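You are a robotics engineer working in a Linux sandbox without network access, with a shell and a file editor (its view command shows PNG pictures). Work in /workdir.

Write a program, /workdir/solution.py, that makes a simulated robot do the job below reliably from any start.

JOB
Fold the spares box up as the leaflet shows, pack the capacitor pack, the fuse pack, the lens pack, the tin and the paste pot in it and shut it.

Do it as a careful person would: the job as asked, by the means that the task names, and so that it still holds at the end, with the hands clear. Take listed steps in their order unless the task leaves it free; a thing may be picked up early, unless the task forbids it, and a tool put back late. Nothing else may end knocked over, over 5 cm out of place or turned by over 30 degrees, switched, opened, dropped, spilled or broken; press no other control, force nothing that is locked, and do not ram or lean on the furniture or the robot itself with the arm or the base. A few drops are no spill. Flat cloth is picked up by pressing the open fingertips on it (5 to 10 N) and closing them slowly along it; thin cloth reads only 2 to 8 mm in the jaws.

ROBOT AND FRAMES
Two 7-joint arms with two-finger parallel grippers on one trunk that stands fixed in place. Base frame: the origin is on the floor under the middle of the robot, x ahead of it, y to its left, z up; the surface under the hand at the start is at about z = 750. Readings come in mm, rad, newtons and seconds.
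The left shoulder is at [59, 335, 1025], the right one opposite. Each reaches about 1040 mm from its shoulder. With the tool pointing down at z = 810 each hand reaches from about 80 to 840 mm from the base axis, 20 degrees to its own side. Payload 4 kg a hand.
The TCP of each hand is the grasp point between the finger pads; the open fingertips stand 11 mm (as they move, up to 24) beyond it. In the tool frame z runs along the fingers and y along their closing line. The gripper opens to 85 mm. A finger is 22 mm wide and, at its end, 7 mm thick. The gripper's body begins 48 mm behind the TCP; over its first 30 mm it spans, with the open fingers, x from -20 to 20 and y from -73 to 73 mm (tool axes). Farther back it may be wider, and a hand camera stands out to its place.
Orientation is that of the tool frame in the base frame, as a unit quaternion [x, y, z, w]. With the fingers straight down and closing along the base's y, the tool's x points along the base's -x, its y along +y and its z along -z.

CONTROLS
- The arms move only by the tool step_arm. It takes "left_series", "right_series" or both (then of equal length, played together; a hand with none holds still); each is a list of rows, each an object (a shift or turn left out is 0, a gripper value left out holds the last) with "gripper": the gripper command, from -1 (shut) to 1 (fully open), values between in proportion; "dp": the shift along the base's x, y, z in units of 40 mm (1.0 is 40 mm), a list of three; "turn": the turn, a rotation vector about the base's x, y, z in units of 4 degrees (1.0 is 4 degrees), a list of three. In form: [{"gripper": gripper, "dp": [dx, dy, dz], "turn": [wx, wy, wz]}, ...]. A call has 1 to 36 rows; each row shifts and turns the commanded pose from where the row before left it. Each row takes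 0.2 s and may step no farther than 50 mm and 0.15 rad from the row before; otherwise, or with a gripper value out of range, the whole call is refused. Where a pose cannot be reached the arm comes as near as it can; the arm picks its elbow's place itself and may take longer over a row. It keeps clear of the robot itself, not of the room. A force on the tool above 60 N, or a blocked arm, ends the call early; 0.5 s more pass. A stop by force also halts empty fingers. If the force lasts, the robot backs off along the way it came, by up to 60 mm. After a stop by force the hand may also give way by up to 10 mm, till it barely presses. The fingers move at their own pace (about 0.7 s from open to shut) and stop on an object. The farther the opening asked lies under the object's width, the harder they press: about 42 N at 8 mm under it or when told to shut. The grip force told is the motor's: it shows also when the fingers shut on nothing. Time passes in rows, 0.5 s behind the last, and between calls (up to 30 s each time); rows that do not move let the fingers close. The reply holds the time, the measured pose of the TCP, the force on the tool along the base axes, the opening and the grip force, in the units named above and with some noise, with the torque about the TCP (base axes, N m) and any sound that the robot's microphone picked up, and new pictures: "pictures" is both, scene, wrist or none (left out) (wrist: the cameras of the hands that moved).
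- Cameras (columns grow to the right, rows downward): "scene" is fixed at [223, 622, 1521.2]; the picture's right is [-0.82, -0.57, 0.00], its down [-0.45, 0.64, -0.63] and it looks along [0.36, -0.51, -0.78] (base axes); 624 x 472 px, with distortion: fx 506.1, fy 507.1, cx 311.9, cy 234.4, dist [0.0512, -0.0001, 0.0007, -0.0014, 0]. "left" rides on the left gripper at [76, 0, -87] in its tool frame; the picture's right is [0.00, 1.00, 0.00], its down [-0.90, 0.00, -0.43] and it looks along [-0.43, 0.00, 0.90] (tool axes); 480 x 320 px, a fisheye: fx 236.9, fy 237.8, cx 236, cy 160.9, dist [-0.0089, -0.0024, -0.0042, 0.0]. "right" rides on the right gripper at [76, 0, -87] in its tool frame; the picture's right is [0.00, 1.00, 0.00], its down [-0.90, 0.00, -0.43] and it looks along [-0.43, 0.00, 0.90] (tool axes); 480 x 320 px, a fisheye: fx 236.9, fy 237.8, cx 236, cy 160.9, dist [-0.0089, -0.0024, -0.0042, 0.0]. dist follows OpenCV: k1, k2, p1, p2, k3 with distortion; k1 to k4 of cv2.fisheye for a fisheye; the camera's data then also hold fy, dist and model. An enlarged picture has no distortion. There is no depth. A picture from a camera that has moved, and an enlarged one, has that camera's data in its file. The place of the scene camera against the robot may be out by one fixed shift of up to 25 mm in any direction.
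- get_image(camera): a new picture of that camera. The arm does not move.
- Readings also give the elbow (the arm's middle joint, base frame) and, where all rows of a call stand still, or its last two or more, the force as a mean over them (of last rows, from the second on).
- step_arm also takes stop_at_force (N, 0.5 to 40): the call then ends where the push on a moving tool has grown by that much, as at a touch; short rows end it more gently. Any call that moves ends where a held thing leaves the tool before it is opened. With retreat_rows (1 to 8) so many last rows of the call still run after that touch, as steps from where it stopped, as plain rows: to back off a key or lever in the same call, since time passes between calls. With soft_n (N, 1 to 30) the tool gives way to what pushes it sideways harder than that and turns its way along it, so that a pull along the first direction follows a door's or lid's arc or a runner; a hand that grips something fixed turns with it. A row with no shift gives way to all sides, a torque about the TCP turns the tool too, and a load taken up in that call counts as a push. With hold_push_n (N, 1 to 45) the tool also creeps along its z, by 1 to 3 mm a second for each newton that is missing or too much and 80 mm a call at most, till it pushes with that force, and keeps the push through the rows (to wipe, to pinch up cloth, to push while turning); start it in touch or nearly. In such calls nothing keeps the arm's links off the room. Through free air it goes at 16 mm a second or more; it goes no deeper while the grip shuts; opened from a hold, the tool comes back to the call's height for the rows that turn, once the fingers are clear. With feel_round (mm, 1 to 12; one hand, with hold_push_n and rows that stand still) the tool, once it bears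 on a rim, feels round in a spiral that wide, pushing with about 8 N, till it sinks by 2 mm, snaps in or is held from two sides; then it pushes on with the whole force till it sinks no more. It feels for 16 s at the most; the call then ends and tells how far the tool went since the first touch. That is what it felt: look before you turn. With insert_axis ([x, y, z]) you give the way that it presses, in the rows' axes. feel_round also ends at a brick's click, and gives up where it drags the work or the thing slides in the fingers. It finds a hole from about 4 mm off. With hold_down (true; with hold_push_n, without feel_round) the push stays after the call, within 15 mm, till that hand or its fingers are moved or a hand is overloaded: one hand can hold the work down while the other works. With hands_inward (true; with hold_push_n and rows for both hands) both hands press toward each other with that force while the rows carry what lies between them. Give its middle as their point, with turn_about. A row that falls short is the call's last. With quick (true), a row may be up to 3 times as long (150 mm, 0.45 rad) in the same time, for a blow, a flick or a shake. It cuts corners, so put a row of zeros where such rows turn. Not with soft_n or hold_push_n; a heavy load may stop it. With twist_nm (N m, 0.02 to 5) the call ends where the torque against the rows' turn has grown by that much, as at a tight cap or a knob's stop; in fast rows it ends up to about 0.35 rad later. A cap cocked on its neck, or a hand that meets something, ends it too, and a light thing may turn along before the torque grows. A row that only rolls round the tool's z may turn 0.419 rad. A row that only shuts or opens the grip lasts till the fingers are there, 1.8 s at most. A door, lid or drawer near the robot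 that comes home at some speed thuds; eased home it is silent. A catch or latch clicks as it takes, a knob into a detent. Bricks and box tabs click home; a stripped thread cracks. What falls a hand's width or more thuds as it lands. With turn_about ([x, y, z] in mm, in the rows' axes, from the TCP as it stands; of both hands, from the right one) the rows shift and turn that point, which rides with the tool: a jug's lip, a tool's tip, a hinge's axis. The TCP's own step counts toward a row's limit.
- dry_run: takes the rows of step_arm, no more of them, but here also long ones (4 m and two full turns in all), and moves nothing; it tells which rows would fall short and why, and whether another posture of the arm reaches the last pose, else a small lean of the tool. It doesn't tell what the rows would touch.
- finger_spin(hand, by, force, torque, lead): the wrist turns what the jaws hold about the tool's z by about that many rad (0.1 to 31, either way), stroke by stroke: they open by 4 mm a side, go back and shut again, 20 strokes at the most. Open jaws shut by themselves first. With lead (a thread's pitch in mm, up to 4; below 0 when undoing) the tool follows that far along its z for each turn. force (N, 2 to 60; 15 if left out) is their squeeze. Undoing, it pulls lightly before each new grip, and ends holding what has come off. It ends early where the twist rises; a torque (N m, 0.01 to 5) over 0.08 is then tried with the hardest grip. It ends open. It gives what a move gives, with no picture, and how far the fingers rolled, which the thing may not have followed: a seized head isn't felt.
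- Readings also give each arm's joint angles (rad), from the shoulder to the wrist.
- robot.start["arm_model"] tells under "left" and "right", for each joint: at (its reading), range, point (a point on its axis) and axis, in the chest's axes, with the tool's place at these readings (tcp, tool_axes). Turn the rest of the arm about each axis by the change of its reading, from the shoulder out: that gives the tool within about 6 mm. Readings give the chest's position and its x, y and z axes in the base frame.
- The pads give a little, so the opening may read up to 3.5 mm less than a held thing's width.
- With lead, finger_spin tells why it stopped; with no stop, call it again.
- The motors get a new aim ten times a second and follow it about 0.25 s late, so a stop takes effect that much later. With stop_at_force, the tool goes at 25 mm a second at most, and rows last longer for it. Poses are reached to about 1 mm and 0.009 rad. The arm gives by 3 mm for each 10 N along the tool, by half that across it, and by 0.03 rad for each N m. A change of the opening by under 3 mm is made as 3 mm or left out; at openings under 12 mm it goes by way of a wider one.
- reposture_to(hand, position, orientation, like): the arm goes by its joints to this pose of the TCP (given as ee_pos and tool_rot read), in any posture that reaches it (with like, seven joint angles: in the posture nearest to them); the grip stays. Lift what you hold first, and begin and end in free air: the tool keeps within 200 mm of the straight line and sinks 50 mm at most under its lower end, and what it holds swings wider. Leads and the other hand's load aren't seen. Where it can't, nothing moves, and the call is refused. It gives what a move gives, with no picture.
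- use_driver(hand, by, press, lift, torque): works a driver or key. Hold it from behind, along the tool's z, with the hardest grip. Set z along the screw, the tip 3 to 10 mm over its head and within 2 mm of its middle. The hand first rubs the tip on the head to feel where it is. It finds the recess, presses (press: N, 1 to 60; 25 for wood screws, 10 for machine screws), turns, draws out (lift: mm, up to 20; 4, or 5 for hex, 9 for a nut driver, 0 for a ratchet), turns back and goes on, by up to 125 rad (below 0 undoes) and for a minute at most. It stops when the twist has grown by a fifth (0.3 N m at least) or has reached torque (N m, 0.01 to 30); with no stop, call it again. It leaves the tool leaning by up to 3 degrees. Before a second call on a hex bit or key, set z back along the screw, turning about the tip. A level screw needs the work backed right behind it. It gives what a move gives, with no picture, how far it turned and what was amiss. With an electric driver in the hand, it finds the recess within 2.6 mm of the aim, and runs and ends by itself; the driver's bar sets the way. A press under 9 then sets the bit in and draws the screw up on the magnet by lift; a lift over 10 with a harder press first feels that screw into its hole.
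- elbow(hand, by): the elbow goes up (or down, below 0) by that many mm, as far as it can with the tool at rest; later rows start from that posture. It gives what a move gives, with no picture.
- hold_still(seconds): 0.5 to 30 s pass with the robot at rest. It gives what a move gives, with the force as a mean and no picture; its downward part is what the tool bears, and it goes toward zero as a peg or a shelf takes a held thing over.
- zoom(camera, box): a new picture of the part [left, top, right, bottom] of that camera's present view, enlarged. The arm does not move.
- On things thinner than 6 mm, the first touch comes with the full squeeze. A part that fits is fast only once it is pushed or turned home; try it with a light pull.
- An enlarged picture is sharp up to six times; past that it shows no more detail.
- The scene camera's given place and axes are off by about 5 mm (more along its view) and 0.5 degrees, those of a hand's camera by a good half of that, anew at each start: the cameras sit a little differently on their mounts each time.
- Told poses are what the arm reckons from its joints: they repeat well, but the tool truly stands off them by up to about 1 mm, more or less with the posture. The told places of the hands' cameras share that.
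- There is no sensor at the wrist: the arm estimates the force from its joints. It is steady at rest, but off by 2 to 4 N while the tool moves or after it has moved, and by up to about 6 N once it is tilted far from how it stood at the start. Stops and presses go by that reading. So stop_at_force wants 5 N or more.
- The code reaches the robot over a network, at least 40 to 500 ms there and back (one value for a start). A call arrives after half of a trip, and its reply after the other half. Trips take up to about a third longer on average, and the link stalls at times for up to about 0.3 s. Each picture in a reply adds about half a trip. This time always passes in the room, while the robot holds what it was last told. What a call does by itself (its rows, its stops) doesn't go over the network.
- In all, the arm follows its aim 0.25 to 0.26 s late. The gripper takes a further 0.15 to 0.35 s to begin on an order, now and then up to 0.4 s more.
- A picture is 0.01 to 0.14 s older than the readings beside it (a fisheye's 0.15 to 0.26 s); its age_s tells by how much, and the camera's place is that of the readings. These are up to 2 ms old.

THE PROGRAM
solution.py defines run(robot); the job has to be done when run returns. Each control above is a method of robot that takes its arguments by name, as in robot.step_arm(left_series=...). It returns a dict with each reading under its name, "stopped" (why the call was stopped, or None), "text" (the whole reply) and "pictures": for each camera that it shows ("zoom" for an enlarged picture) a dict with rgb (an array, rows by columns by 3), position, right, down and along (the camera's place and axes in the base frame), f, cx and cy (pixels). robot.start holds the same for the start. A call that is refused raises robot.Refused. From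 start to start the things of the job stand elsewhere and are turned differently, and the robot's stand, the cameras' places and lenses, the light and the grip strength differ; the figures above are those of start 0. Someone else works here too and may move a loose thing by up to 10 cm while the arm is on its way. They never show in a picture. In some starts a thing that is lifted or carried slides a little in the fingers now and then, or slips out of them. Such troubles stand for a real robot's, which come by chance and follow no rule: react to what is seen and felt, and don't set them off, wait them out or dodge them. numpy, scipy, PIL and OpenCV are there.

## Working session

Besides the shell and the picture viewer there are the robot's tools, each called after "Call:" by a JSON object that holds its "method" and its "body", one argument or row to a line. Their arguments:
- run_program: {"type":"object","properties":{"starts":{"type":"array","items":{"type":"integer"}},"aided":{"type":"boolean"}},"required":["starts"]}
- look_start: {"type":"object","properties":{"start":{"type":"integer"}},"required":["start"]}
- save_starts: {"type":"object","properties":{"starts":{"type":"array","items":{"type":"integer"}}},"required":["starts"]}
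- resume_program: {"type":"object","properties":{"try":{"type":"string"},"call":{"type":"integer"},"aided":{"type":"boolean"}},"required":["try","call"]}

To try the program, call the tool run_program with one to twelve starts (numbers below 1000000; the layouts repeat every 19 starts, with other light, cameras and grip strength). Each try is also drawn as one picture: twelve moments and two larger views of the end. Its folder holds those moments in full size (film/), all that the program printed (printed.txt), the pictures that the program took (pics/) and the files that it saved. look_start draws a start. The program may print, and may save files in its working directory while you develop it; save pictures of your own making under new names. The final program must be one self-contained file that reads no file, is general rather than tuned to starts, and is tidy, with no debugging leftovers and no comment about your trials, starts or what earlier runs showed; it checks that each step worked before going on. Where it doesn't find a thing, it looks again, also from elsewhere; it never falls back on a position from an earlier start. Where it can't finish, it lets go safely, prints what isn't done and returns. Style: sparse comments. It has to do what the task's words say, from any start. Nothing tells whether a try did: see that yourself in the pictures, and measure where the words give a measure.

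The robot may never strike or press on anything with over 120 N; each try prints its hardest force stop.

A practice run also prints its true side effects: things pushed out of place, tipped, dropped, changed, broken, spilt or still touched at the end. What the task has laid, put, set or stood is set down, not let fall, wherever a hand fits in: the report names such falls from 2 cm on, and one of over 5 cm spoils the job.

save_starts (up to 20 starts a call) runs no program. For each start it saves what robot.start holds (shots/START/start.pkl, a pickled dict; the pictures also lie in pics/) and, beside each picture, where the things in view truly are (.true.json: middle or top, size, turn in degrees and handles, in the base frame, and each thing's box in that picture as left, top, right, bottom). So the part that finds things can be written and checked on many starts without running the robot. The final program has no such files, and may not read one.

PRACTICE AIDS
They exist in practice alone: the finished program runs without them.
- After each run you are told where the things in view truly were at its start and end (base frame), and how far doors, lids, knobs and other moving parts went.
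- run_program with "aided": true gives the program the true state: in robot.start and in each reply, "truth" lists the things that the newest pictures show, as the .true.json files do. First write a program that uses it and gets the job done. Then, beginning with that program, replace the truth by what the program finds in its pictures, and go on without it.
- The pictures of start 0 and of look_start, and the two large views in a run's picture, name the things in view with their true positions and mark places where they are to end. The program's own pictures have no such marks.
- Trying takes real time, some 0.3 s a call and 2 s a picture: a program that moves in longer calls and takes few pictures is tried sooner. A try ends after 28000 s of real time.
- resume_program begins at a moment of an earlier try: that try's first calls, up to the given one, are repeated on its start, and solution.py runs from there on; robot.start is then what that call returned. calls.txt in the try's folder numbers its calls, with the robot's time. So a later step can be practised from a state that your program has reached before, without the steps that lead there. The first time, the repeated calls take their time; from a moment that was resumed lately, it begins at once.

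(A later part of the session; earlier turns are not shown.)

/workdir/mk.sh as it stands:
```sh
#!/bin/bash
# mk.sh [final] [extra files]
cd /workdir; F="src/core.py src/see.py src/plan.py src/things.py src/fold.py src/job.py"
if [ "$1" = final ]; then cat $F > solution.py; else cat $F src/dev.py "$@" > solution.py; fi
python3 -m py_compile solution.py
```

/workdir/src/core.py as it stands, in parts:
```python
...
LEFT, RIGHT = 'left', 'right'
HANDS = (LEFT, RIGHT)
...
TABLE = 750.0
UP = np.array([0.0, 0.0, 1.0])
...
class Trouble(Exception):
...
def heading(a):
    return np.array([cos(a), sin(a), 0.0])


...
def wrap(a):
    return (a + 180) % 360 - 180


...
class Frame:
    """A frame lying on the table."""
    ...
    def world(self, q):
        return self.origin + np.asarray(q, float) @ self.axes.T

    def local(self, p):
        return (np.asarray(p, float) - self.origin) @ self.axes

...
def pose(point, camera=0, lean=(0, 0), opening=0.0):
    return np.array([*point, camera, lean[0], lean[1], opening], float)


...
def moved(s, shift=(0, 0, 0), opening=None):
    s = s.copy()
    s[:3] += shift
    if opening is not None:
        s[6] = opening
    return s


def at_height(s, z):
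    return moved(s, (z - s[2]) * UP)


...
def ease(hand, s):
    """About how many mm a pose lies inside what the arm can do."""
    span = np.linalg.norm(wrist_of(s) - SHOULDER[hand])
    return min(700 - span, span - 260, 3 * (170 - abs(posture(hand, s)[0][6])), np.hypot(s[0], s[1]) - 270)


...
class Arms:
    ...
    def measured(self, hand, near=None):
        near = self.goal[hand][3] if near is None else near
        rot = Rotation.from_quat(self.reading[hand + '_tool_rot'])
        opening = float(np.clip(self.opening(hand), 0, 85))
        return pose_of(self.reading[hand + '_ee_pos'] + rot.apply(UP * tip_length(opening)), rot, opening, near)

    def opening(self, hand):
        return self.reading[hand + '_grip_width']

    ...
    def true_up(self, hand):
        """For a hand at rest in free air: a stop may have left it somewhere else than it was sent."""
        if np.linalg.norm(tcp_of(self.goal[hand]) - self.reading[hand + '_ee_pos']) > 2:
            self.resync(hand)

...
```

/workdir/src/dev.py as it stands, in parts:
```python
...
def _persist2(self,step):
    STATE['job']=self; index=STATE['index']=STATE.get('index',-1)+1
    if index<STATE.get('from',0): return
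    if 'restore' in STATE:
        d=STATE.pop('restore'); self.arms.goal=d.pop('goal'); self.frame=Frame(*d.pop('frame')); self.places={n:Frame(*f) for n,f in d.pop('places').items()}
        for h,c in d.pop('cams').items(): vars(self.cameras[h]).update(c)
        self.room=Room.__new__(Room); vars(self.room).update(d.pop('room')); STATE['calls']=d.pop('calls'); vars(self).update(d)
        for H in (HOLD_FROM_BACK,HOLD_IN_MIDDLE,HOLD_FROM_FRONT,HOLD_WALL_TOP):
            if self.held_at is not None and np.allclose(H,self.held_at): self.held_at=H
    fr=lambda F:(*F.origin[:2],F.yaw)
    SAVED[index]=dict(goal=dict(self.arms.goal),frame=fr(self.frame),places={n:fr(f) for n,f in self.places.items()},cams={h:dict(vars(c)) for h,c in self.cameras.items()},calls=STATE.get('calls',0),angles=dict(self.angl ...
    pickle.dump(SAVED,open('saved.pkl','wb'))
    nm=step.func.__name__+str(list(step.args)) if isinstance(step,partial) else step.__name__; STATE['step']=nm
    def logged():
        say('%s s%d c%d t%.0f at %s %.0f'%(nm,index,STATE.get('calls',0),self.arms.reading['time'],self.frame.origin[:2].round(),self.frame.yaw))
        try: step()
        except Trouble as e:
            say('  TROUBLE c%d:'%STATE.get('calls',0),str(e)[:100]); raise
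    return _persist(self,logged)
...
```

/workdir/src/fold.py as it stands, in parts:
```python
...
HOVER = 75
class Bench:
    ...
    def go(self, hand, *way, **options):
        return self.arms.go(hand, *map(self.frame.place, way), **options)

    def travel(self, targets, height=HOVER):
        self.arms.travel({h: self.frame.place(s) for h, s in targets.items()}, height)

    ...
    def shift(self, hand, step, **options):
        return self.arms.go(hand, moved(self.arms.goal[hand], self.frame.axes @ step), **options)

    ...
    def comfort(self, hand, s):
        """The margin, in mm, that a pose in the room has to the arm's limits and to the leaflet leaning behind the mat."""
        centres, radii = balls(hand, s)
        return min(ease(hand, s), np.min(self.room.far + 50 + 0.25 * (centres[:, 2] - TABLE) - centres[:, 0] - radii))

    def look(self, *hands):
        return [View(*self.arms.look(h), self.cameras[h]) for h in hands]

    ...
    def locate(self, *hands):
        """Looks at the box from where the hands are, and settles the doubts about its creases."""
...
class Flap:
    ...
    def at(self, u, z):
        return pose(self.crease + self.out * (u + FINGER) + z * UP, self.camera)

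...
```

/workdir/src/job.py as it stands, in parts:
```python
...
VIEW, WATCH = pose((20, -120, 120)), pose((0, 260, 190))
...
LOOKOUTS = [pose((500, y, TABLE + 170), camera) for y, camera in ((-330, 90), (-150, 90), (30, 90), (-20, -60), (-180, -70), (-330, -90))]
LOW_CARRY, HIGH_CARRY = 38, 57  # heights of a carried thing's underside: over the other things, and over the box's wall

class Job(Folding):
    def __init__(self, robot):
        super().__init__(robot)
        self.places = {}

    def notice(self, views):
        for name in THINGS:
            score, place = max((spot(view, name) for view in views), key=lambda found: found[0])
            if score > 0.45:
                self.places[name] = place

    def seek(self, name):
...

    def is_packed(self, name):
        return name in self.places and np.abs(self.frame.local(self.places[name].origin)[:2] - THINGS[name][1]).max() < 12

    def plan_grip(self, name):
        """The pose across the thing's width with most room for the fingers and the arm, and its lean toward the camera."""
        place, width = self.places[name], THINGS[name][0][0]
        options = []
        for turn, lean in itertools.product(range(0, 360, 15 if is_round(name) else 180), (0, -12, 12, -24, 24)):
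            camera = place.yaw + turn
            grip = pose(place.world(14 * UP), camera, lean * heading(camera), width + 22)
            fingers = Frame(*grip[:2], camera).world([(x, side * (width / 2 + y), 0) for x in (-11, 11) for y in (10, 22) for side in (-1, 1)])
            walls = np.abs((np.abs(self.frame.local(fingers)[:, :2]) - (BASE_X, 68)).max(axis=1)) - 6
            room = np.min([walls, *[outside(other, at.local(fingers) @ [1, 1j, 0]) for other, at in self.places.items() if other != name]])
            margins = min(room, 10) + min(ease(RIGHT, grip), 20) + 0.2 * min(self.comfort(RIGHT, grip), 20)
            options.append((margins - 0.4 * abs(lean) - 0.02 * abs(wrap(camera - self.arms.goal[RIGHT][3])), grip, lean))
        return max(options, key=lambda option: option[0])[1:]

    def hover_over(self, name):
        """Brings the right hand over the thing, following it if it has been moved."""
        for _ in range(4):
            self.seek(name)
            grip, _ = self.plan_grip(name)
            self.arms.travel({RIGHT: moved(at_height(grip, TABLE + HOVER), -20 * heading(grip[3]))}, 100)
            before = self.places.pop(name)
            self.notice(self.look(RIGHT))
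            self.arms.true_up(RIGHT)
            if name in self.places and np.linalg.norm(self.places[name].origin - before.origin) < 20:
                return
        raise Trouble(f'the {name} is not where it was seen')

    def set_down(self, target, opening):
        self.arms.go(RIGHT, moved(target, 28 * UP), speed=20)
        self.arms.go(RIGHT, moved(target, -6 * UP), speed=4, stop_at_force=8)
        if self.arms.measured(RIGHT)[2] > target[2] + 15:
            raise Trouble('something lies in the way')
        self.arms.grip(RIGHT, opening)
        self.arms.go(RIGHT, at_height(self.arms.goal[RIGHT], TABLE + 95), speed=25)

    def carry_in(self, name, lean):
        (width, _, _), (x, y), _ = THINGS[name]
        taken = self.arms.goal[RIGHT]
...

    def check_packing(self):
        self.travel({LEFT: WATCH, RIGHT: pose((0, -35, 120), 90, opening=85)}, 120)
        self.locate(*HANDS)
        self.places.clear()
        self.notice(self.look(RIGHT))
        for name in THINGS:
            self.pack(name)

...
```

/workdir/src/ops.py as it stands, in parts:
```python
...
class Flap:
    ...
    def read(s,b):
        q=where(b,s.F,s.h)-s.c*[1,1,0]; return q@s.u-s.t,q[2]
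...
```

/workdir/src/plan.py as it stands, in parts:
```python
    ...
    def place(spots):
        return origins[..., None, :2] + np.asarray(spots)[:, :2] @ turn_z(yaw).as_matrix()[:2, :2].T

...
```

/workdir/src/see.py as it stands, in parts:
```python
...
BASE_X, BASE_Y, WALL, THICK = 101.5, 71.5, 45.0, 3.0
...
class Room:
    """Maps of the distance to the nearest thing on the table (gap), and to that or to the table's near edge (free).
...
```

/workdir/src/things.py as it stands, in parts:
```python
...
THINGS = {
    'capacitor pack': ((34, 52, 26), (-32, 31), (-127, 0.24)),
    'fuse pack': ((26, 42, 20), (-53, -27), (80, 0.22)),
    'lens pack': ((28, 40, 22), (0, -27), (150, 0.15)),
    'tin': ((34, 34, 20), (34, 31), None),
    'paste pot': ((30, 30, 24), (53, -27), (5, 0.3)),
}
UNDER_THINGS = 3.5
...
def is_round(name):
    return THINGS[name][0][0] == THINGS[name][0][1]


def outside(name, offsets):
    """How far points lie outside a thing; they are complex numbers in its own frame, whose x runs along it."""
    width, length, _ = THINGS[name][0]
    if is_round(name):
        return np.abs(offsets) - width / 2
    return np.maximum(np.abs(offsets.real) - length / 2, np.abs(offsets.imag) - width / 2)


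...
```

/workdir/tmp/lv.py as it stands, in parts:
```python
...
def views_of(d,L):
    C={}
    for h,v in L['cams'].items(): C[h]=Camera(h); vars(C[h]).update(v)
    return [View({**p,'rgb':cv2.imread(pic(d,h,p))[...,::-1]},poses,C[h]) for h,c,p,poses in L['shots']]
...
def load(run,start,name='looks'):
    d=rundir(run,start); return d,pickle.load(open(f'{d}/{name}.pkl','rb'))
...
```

```bash
cd /workdir && python3 - <<'EOF'
p='src/job.py'; s=open(p).read()
a=s.index("    def is_packed(self, name):"); b=s.index("    def check_packing(self):")
s=s[:a]+'''    def is_packed(self, name):
        if name not in self.set_in or name not in self.places:
            return False
        return np.abs(self.frame.local(self.places[name].origin)[:2] - THINGS[name][1]).max() < 16

    def plan_grip(self, name):
        """The grip with most room for the fingers and the arm: its pose, its lean toward the camera and the size that it spans."""
        place, (width, length, _) = self.places[name], THINGS[name][0]
        options = []
        for turn, lean in itertools.product(range(0, 360, 15 if is_round(name) else 90), (0, -12, 12, -24, 24)):
            camera, span = place.yaw + turn, length if turn % 180 else width
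            grip = pose(place.world(14 * UP), camera, lean * heading(camera), span + 22)
            fingers = Frame(*grip[:2], camera).world([(x, side * (span / 2 + y), 0) for x in (-11, 0, 11) for y in (10, 22) for side in (-1, 1)])
            walls = np.abs((np.abs(self.frame.local(fingers)[:, :2]) - (BASE_X, 68)).max(axis=1)) - 6
            room = np.min([walls, *[outside(other, at.local(fingers) @ [1, 1j, 0]) for other, at in self.places.items() if other != name]])
            margins = min(room, 10) + min(room, 0) + min(ease(RIGHT, grip), 20) + 0.2 * min(self.comfort(RIGHT, grip), 20)
            bother = 12 * (span > width) + 0.4 * abs(lean) + 0.02 * abs(wrap(camera - self.arms.goal[RIGHT][3]))
            options.append((margins - bother, grip, lean, span))
        return max(options, key=lambda option: option[0])[1:]

    def hover_over(self, name):
        """Brings the right hand over the thing, following it if it has been moved."""
        for _ in range(4):
            self.seek(name)
            grip = self.plan_grip(name)[0]
            self.arms.travel({RIGHT: moved(at_height(grip, TABLE + HOVER), -20 * heading(grip[3]))}, 100)
            before = self.places.pop(name)
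            self.notice(self.look(RIGHT))
            self.arms.true_up(RIGHT)
            if name in self.places and np.linalg.norm(self.places[name].origin - before.origin) < 20:
                return
        raise Trouble(f'the {name} is not where it was seen')

    def holds(self, span):
        return self.arms.goal[RIGHT][6] == 0 and self.arms.opening(RIGHT) > span - 10

    def set_down(self, way, target, span):
        self.arms.go(RIGHT, *way, moved(target, 28 * UP), speed=22)
        if self.holds(span):
            self.arms.go(RIGHT, moved(target, -6 * UP), speed=4, stop_at_force=8)
        if not self.holds(span):
            raise Trouble('it slipped out')
        if self.arms.measured(RIGHT)[2] > target[2] + 15:
            raise Trouble('something lies in the way')
        self.arms.grip(RIGHT, span + 10)
        self.arms.go(RIGHT, at_height(self.arms.goal[RIGHT], TABLE + 95), speed=25)

    def carry_in(self, name, lean, span):
        x, y = THINGS[name][1]
        taken = self.arms.goal[RIGHT]
        hang = taken[2] - TABLE - UNDER_THINGS

        def held(y, underside):
            return self.frame.place(pose((np.clip(x, span / 2 - 67, 67 - span / 2), y, underside + hang), 90, (0, lean)))

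        low = LOW_CARRY if self.frame.local(taken[:3])[1] < -120 else HIGH_CARRY
        self.arms.go(RIGHT, at_height(taken, TABLE + low + hang), held(-125, low), speed=25)
        self.locate(*HANDS)
        if not self.holds(span):
            raise Trouble('it slipped out')
        self.set_down([held(-125, low), held(-115, HIGH_CARRY), *[held(y, HIGH_CARRY)] * 2], held(y, THICK), span)

    def pack(self, name):
        if self.is_packed(name):
            return
        self.travel({LEFT: WATCH}, 150)
        self.hover_over(name)
        if self.is_packed(name):
            return
        grip, lean, span = self.plan_grip(name)
        del self.places[name]
        self.set_in.discard(name)
        self.arms.travel({RIGHT: moved(grip, 26 * UP)}, HOVER)
        if self.arms.go(RIGHT, grip, speed=5, stop_at_force=10):
            raise Trouble(f'a finger came down on something beside the {name}')
        self.arms.grip(RIGHT, 0)
        if not self.holds(span):
            raise Trouble(f'the {name} is not in the jaws')
        taken = self.arms.goal[RIGHT]
        try:
            self.carry_in(name, lean, span)
        except Trouble:
            if self.holds(span):
                self.arms.travel({RIGHT: at_height(taken, TABLE + HOVER)}, HOVER)
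                self.set_down([], taken, span)
            raise
        self.set_in.add(name)
        self.shift(RIGHT, (0, -25, 0))
        self.notice(self.look(RIGHT))
        if not self.is_packed(name):
            raise Trouble(f'the {name} is not in its place')

'''+s[b:]
s=s.replace("        self.places = {}\n","        self.places, self.set_in = {}, set()\n")
s=s.replace("LOW_CARRY, HIGH_CARRY = 38, 57","LOW_CARRY, HIGH_CARRY = 40, 60")
open(p,'w').write(s)
p='src/things.py'; s=open(p).read()
s=s.replace("(53, -27), (5","(52, -27), (5")
open(p,'w').write(s)
p='src/dev.py'; s=open(p).read()
s=s.replace("holder=self.holder,held_at=self.held_at)","holder=self.holder,held_at=self.held_at,set_in=set(self.set_in))")
open(p,'w').write(s)
EOF
./mk.sh; cat tmp/mock.py | head -70; cat tmp/res.py
```

```text
import sys,os,json,glob,pickle
os.makedirs('/workdir/tmp/m',exist_ok=True); os.chdir('/workdir/tmp/m'); sys.path.insert(0,'/workdir')
import solution as S, numpy as np, cv2
from scipy.spatial.transform import Rotation as R
class Mock:
    def __init__(s,start):
        s.start=start; s.r={k:v for k,v in start.items() if k!='pictures'}; s.r['text']=''; s.r['stopped']=None
    def step_arm(s,**k):
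        s.r=dict(s.r)
        for h in S.HANDS:
            rows=k.get(h+'_series',[])
            for row in rows:
                assert np.linalg.norm(row['dp'])*40<=50 and np.linalg.norm(row['turn'])*4<=8.59,row
                s.r[h+'_ee_pos']=np.array(s.r[h+'_ee_pos'])+40*np.array(row['dp'])
                s.r[h+'_tool_rot']=(R.from_rotvec(np.radians(4*np.array(row['turn'])))*R.from_quat(s.r[h+'_tool_rot'])).as_quat()
                s.r[h+'_grip_width']=max(getattr(s,'w',1.0) if h=='right' else 1.0,(row['gripper']+1)*42.5)
            if rows: n=len(rows)
        s.r['time']+=0.2*n+0.8; return s.r
    class Refused(Exception): pass
    def elbow(s,hand,by): return s.r
    def hold_still(s,seconds): s.r['time']+=seconds; return s.r
PACK,CARRY=S.Job.pack,S.Job.carry_in
def setup(n):
    T={}
    for f in glob.glob(f'/workdir/shots/{n}/pics/*.true.json'):
        for t in json.load(open(f))['things']: T[t['name']]=t
    rooms=sorted(f for f in glob.glob('/workdir/runs/*/room.pkl') if int(f.split('start')[1].split('/')[0])%19==n)
    def find(self):
        self.arms.clicks=2; b=T['spares box']; self.frame=S.Frame(*b['centre'][:2],b['yaw'])
        self.arms.look=lambda h:({},{}); S.Camera.balance=S.Camera.find_heel=lambda *a:None; S.View=lambda *a:None; self.survey()
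        d=pickle.load(open(rooms[-1],'rb')) if rooms else {}
        self.room=S.Room.__new__(S.Room)
        if d.get('gap') is not None: vars(self.room).update(d); return
        X,Y=np.meshgrid(S.MAP_X,S.MAP_Y,indexing='ij'); self.room.far=700
        self.room.gap=np.minimum(730-X,np.min([np.hypot(X-T[k]['centre'][0],Y-T[k]['centre'][1])-45 for k in S.THINGS],axis=0)); self.room.free=np.minimum(X-260,self.room.gap)
    packed=set()
    def notice(self,views):
        for k in S.THINGS: self.places[k]=S.Frame(*self.frame.world((*S.THINGS[k][1],0))[:2],self.frame.yaw+90) if k in packed else S.Frame(*T[k]['centre'][:2],T[k]['yaw'])
    S.Job.notice=notice
    def pack(self,name):
        self.arms.robot.w=S.THINGS[name][0][0]; PACK(self,name); self.arms.robot.w=1
    def carry_in(self,name,lean):
        CARRY(self,name,lean); packed.add(name)
        if lean: S.say('  lean',lean)
    S.Job.pack=pack; S.Job.carry_in=carry_in; S.Arms.raise_elbow=S.Arms.unflip=lambda *a:None; S.STATE['index']=-1
    S.Job.find_box=find; find.__name__='find_box'
    S.Job.locate=lambda self,*a,**k:setattr(self,'doubts',[])
    def press(self,hand,target,n): self.go(hand,S.moved(target,10*S.UP),target); self.holder=hand; self.held_at=target
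    S.Job.press=press
    return Mock(pickle.load(open(f'/workdir/shots/{n}/start.pkl','rb')))
if __name__=='__main__':
  for n in map(int,sys.argv[1:]):
    lines=[]; S.say=lambda *a:lines.append(' '.join(map(str,a))); S.STATE['cl']=int(os.environ.get('CL',3))
    m=setup(n); S.run(m); step=''
    print('==',n,'t%.0f'%m.r['time'],[l.split(' at ')[1] for l in lines if l.startswith('fold_ear')][:1])
    for l in lines:
        if not l.startswith(' '): step=l.split(' s')[0]
        elif 'find_box' not in step or 'EASE' not in l: print('  ',step,l)
# res.py run start step -> exp/resume.py
import sys,pickle,base64,zlib,glob,numpy as np
run,start,step=map(int,sys.argv[1:4]); d='/workdir/runs/%03d_start%d'%(run,start)
s=pickle.load(open(d+'/saved.pkl','rb'))[step]; s['room']=pickle.load(open(d+'/room.pkl','rb'))
open('/workdir/exp/resume.py','w').write("import base64,zlib\nSTATE['from']=%d; STATE['restore']=pickle.loads(zlib.decompress(base64.b64decode(%r)))\n"%(step,base64.b64encode(zlib.compress(pickle.dumps(s)))))
print('call',s['calls'])
```

```bash
cd /workdir && python3 - <<'EOF'
exec(open('/workdir/tmp/lv.py').read().split("if __name__")[0])
for d in glob.glob('runs/04[2689]_start*'):
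    L=pickle.load(open(d+'/looks.pkl','rb'))[0]; pickle.dump(vars(Room(views_of(d,L),Frame(*L['post'][0]),{})),open(d+'/room.pkl','wb'))
EOF
sed -i 's/def carry_in(self,name,lean):/def carry_in(self,name,lean,span):/; s/CARRY(self,name,lean); packed.add(name)/CARRY(self,name,lean,span); packed.add(name)/; s/if lean: S.say(.  lean.,lean)/if lean or span>S.THINGS[name][0][0]: S.say("  lean",lean,span)/' tmp/mock.py
(OMP_NUM_THREADS=1 python3 tmp/mock.py 0 1 2 3 4 5 6 7 8 9 > tmp/m1.txt 2>&1 &  OMP_NUM_THREADS=1 python3 tmp/mock.py 10 11 12 13 14 15 16 17 18 > tmp/m2.txt 2>&1; wait); cat tmp/m1.txt tmp/m2.txt | tr -s ' ' | cut -c1-110 | awk '/^==/{printf "\n%s",$0;next}{printf " |%s",$0}' | sed -E 's/ at [0-9]+ of [0-9]+//g; s/ [0-9]{3,4}( |$)/ /g' | cut -c1-420
```

```text
== 0 t535 ['[480. 155.] -35'] | fold_tuck['flap'] EASE 0 right unpin_lid | pack['tin'] EASE 2 right carry_in | pack['paste pot'] lean -12 30
== 1 t543 ['[475. 90.] -20']
== 2 t535 ['[460. 110.] -15']
== 3 t540 ['[455. 120.] -15']
== 4 t543 ['[480. 135.] -30']
== 5 t530 ['[435. 160.] -10'] | fold_ear[-1, -1] EASE 3 right fold_ear | lift_front EASE 3 right approach 
== 6 t546 ['[450. 150.] -40'] | shut_lid EASE -4 right shut_lid | shut_lid EASE 0 right shut_lid 
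== 7 t533 ['[475. 90.] -20'] | pack['fuse pack'] EASE 1 right pack 
== 8 t534 ['[455. 155.] -15']
== 9 t537 ['[460. 110.] -15'] | pack['fuse pack'] lean -24 26 | pack['paste pot'] lean 12 30
== 10 t536 ['[495. 120.] -15']
== 11 t540 ['[445. 170.] -40']
== 12 t538 ['[450. 145.] -40'] | shut_lid EASE -4 right shut_lid | shut_lid EASE -12 right shut_lid | shut_lid EASE -9 right shut_lid 
== 13 t535 ['[440. 150.] -15']
== 14 t538 ['[475. 90.] -20']
== 15 t528 ['[445. 140.] -15']
== 16 t540 ['[475. 90.] -20']
== 17 t552 ['[475. 90.] -20']
== 18 t548 ['[475. 90.] -20']
```

```bash
cd /workdir && python3 tmp/res.py 49 109 16 && cat > exp/t1.py <<'EOF'
import inspect
_pg=Job.plan_grip; _sd=Job.set_down; LONG=('capacitor pack','lens pack'); DROP={'tin':-1}
def _pg2(self,name):
    STATE['name']=name
    if name not in LONG: return _pg(self,name)
    keep=dict(THINGS); (w,l,h),a,b=THINGS[name]; place=self.places[name]
    g,lean,span=_pg(self,name)
    if span==w:
        g=min([pose(g[:3],g[3]+t,(0,0),l+22) for t in (90,-90)],key=lambda s:-ease(RIGHT,s)); lean=0; span=l
    return g,lean,span
Job.plan_grip=_pg2
def _sd2(self,way,target,span):
    if STATE['name'] in DROP and way:
        k=DROP.pop(STATE['name']); self.arms.go(RIGHT,*way[:2],*(way[2:] if k==-1 else [way[1]+k*(way[2]-way[1])]),speed=22); self.arms.grip(RIGHT,span+12); self.arms.grip(RIGHT,0); way=way[2:]
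    return _sd(self,way,target,span)
Job.set_down=_sd2
EOF
./mk.sh exp/resume.py exp/t1.py
```

```text
call 267
```

Call:
{"method": "resume_program", "body": {
  "try": "049_start109",
  "call": 267,
  "aided": true
}}

```text
start 109: the program ran to its end; ended at 908 s after 189 calls; force stops 0; side effects: tin was let fall 4 cm into its place; picture: runs/050_start109/film.png
truly, at the start (base frame, mm): spares box middle [571.0, 53.0, 752.0], turned -42.0 degrees; capacitor pack middle [595.0, -361.0, 767.0], turned -159.0 degrees; spares box inside top [572.0, 54.0, 753.0], turned -42.0 degrees; fuse pack middle [553.0, -194.0, 764.0], turned -152.0 degrees; lens pack middle [532.0, -297.0, 765.0], turned -161.0 degrees; tin middle [593.0, -269.0, 764.0], turned -150.0 degrees; paste pot middle [491.0, -222.0, 766.0], turned -150.0 degrees; spares box left front ear middle [414.0, 65.0, 752.0], turned to 0.0 degrees (shut 90.0, open 0.0); spares box front wall middle [507.0, -17.0, 752.0], turned to -0.0 degrees (shut 90.0, open 0.0); spares box wall top middle [490.0, -36.0, 752.0], turned to 0.0 degrees (shut 90.0, open 0.0); spares box left side middle [479.0, 137.0, 752.0], turned to 0.0 degrees (shut 90.0, open 0.0); spares box inner wall middle [473.0, -55.0, 752.0], turned to 0.0 degrees (shut 90.0, open 0.0); spares box left back ear middle [542.0, 206.0, 752.0], turned to 0.0 degrees (shut 90.0, open 0.0); spares box back wall middle [634.0, 123.0, 752.0], turned to 0.0 degrees (shut 90.0, open 0.0); black parts tray middle [560.0, -284.0, 755.0], turned -156.0 degrees; spares box right front ear middle [597.0, -102.0, 752.0], turned to -0.0 degrees (shut 90.0, open 0.0)
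truly, at the end (base frame, mm): spares box middle [476.0, 89.0, 752.0], turned -20.0 degrees; spares box inside top [477.0, 91.0, 753.0], turned -20.0 degrees; black parts tray middle [560.0, -284.0, 755.0], turned -156.0 degrees; spares box back wall middle [502.0, 158.0, 774.0], turned to 87.1 degrees (shut 90.0, open 0.0); spares box left side middle [381.0, 125.0, 774.0], turned to 89.7 degrees (shut 90.0, open 0.0)
truly, parts that move: spares box left front ear turns from 90 (shut) to 0 (open) degrees: 0 at the start, -70.7 to 152.1 on the way, 89.6 at the end; spares box front wall turns from 90 (shut) to 0 (open) degrees: -0 at the start, -0 to 90.6 on the way, 89.4 at the end; spares box wall top turns from 90 (shut) to 0 (open) degrees: 0 at the start, 0 to 99.2 on the way, 93.5 at the end; spares box left side turns from 90 (shut) to 0 (open) degrees: 0 at the start, 0 to 158.2 on the way, 89.7 at the end; spares box inner wall turns from 90 (shut) to 0 (open) degrees: 0 at the start, 0 to 108.5 on the way, 85.6 at the end; spares box left back ear turns from 90 (shut) to 0 (open) degrees: 0 at the start, -70.6 to 160.6 on the way, 89.4 at the end; spares box back wall turns from 90 (shut) to 0 (open) degrees: 0 at the start, -0.4 to 90.6 on the way, 87.1 at the end; spares box right front ear turns from 90 (shut) to 0 (open) degrees: -0 at the start, -73.9 to 157.1 on the way, 89.6 at the end
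```

```bash
cd /workdir; grep -v "ELBOW" runs/050_start109/out.txt | cut -c1-175 | sed -n 1,60p
```

```text
pack['capacitor pack'] s16 c267 t520 at [483.  65.] -5
   i0 c274 cap 0.73 -0,-1 | fus 0.78 1,1 | len 0.80 -0,-0 | tin 1.02 2,1 | pas 0.80 -1,-2
   i1 c278 cap 0.73 1,-1 | fus 0.59 -1,0 | len 0.74 2,-0 | tin 0.98 -0,0 | pas 0.52 -0,-2
   #0 c285 lr q0.89 mv [-0.2  0.7] -0.0 err [1.5 0.4] 0.5 fw 93/89 wt 80/94 iw 100/85 bw 26 l 7/2 f 49/50 s- 90/90 fe- 88/90 be- 87 w- 90 s+ 90/90 fe+ 88/90 be+ 87 w+ 92 (0.2s
   i2 c292 cap 0.68 -0,1 | fus 0.28  | len 0.00  | tin 0.12  | pas 0.13 
pack['fuse pack'] s17 c292 t573 at [483.  66.] -5
   i3 c297 cap 0.00  | fus 0.90 1,2 | len 0.30 34,15 | tin 1.00 2,2 | pas 0.81 0,-0
   #1 c304 lr q0.82 mv [-0.3  0.4] -0.2 err [1.2 0.7] 0.3 wt 80/94 iw 100/85 (0.2s)
   i4 c311 cap 0.71 -2,0 | fus 0.73 -0,1 | len 0.00  | tin 0.04  | pas 0.13 
pack['lens pack'] s18 c311 t608 at [482.  67.] -5
   i5 c315 cap 0.00  | fus 0.24  | len 0.82 1,-1 | tin 0.97 -0,-0 | pas 0.81 -0,-1
   #2 c322 lr q0.91 mv [ 0.6 -0.6] 0.1 err [1.8 0.1] 0.5 wt 80/94 iw 100/85 (0.2s)
   i6 c329 cap 0.69 -0,-1 | fus 0.61 -0,-0 | len 0.81 -0,1 | tin 0.06  | pas 0.34 23,23
pack['tin'] s19 c329 t646 at [483.  66.] -5
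   i7 c334 cap 0.00  | fus 0.07  | len 0.00  | tin 0.97 -0,0 | pas 0.86 -0,-2
   #3 c341 lr q0.91 mv [1.2 0.8] 0.3 err [3. 1.] 0.8 wt 80/94 iw 100/85 (0.2s)
  TROUBLE c345: it slipped out
   #4 c363 lrl q0.92 mv [-2.2 -2.3] -0.5 err [ 0.5 -1.4] 0.7 wt 80/94 iw 100/85 (1.5s)
   #5 c367 l q0.86 mv [-2.5  2.1] -0.2 err [-1.7  0.8] 0.1 wt 80/94 iw 100/85 (0.2s)
   #6 c375 l q0.99 mv [-1.9 -0.4] 0.1 err [-2.5 -0.4] 0.2 wt 80/94 iw 100/85 (0.2s)
pack['tin'] s19 c375 t741 at [473.  90.] -20
   i8 c382 cap 0.00  | fus 0.14  | len 0.00  | tin 0.32 -30,-338 | pas 0.80 -1,-1
   i9 c389 cap 0.55 0,-1 | fus 0.65 1,-1 | len 0.75 1,-0 | tin 0.96 0,-1 | pas 0.22 
   i10 c392 cap 0.66 3,-2 | fus 0.73 1,-2 | len 0.82 3,-1 | tin 0.75 -0,-1 | pas 0.20 
   #7 c399 lr q0.87 mv [6.3 1.1] 0.7 err [3.8 0.7] 0.9 wt 80/94 iw 100/85 (0.3s)
   i11 c406 cap 0.65 2,-1 | fus 0.61 0,-0 | len 0.35 9,24 | tin 0.79 1,2 | pas 0.10 
pack['paste pot'] s20 c406 t808 at [479.  89.] -19
   i12 c411 cap 0.00  | fus 0.23  | len 0.00  | tin 0.14  | pas 0.94 0,1
   #8 c418 lr q0.89 mv [-0.7  0.4] -0.2 err [3.  1.2] 0.7 wt 80/94 iw 100/85 (0.2s)
   i13 c425 cap 0.70 2,-1 | fus 0.69 1,-1 | len 0.79 1,1 | tin 0.81 1,-0 | pas 0.96 1,1
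check_packing s21 c425 t844 at [479.  90.] -19
   #9 c429 lr q0.89 mv [-1.7 -1.4] -0.5 err [ 1.1 -0.4] 0.4 wt 80/94 iw 100/85 (0.2s)
   i14 c430 cap 0.63 1,-0 | fus 0.61 0,0 | len 0.77 -0,1 | tin 0.92 -0,1 | pas 0.90 -0,2
shut_lid s22 c430 t849 at [477.  89.] -20
   #10 c435 rl q0.93 mv [-1. -2.] -0.1 err [ 0.1 -2.4] 0.4 wt 80/94 iw 100/85 (0.2s)
   #11 c453 lr q0.90,0.90 mv [-0.   3.3] -0.1 err [-0.6  1.5] 0.1 wt 80/94 iw 100/86 bw 89/87 l 92/92 f 86/87 (0.5s)
```

```bash
cd /workdir && ./mk.sh
```

```text
(no output)
```

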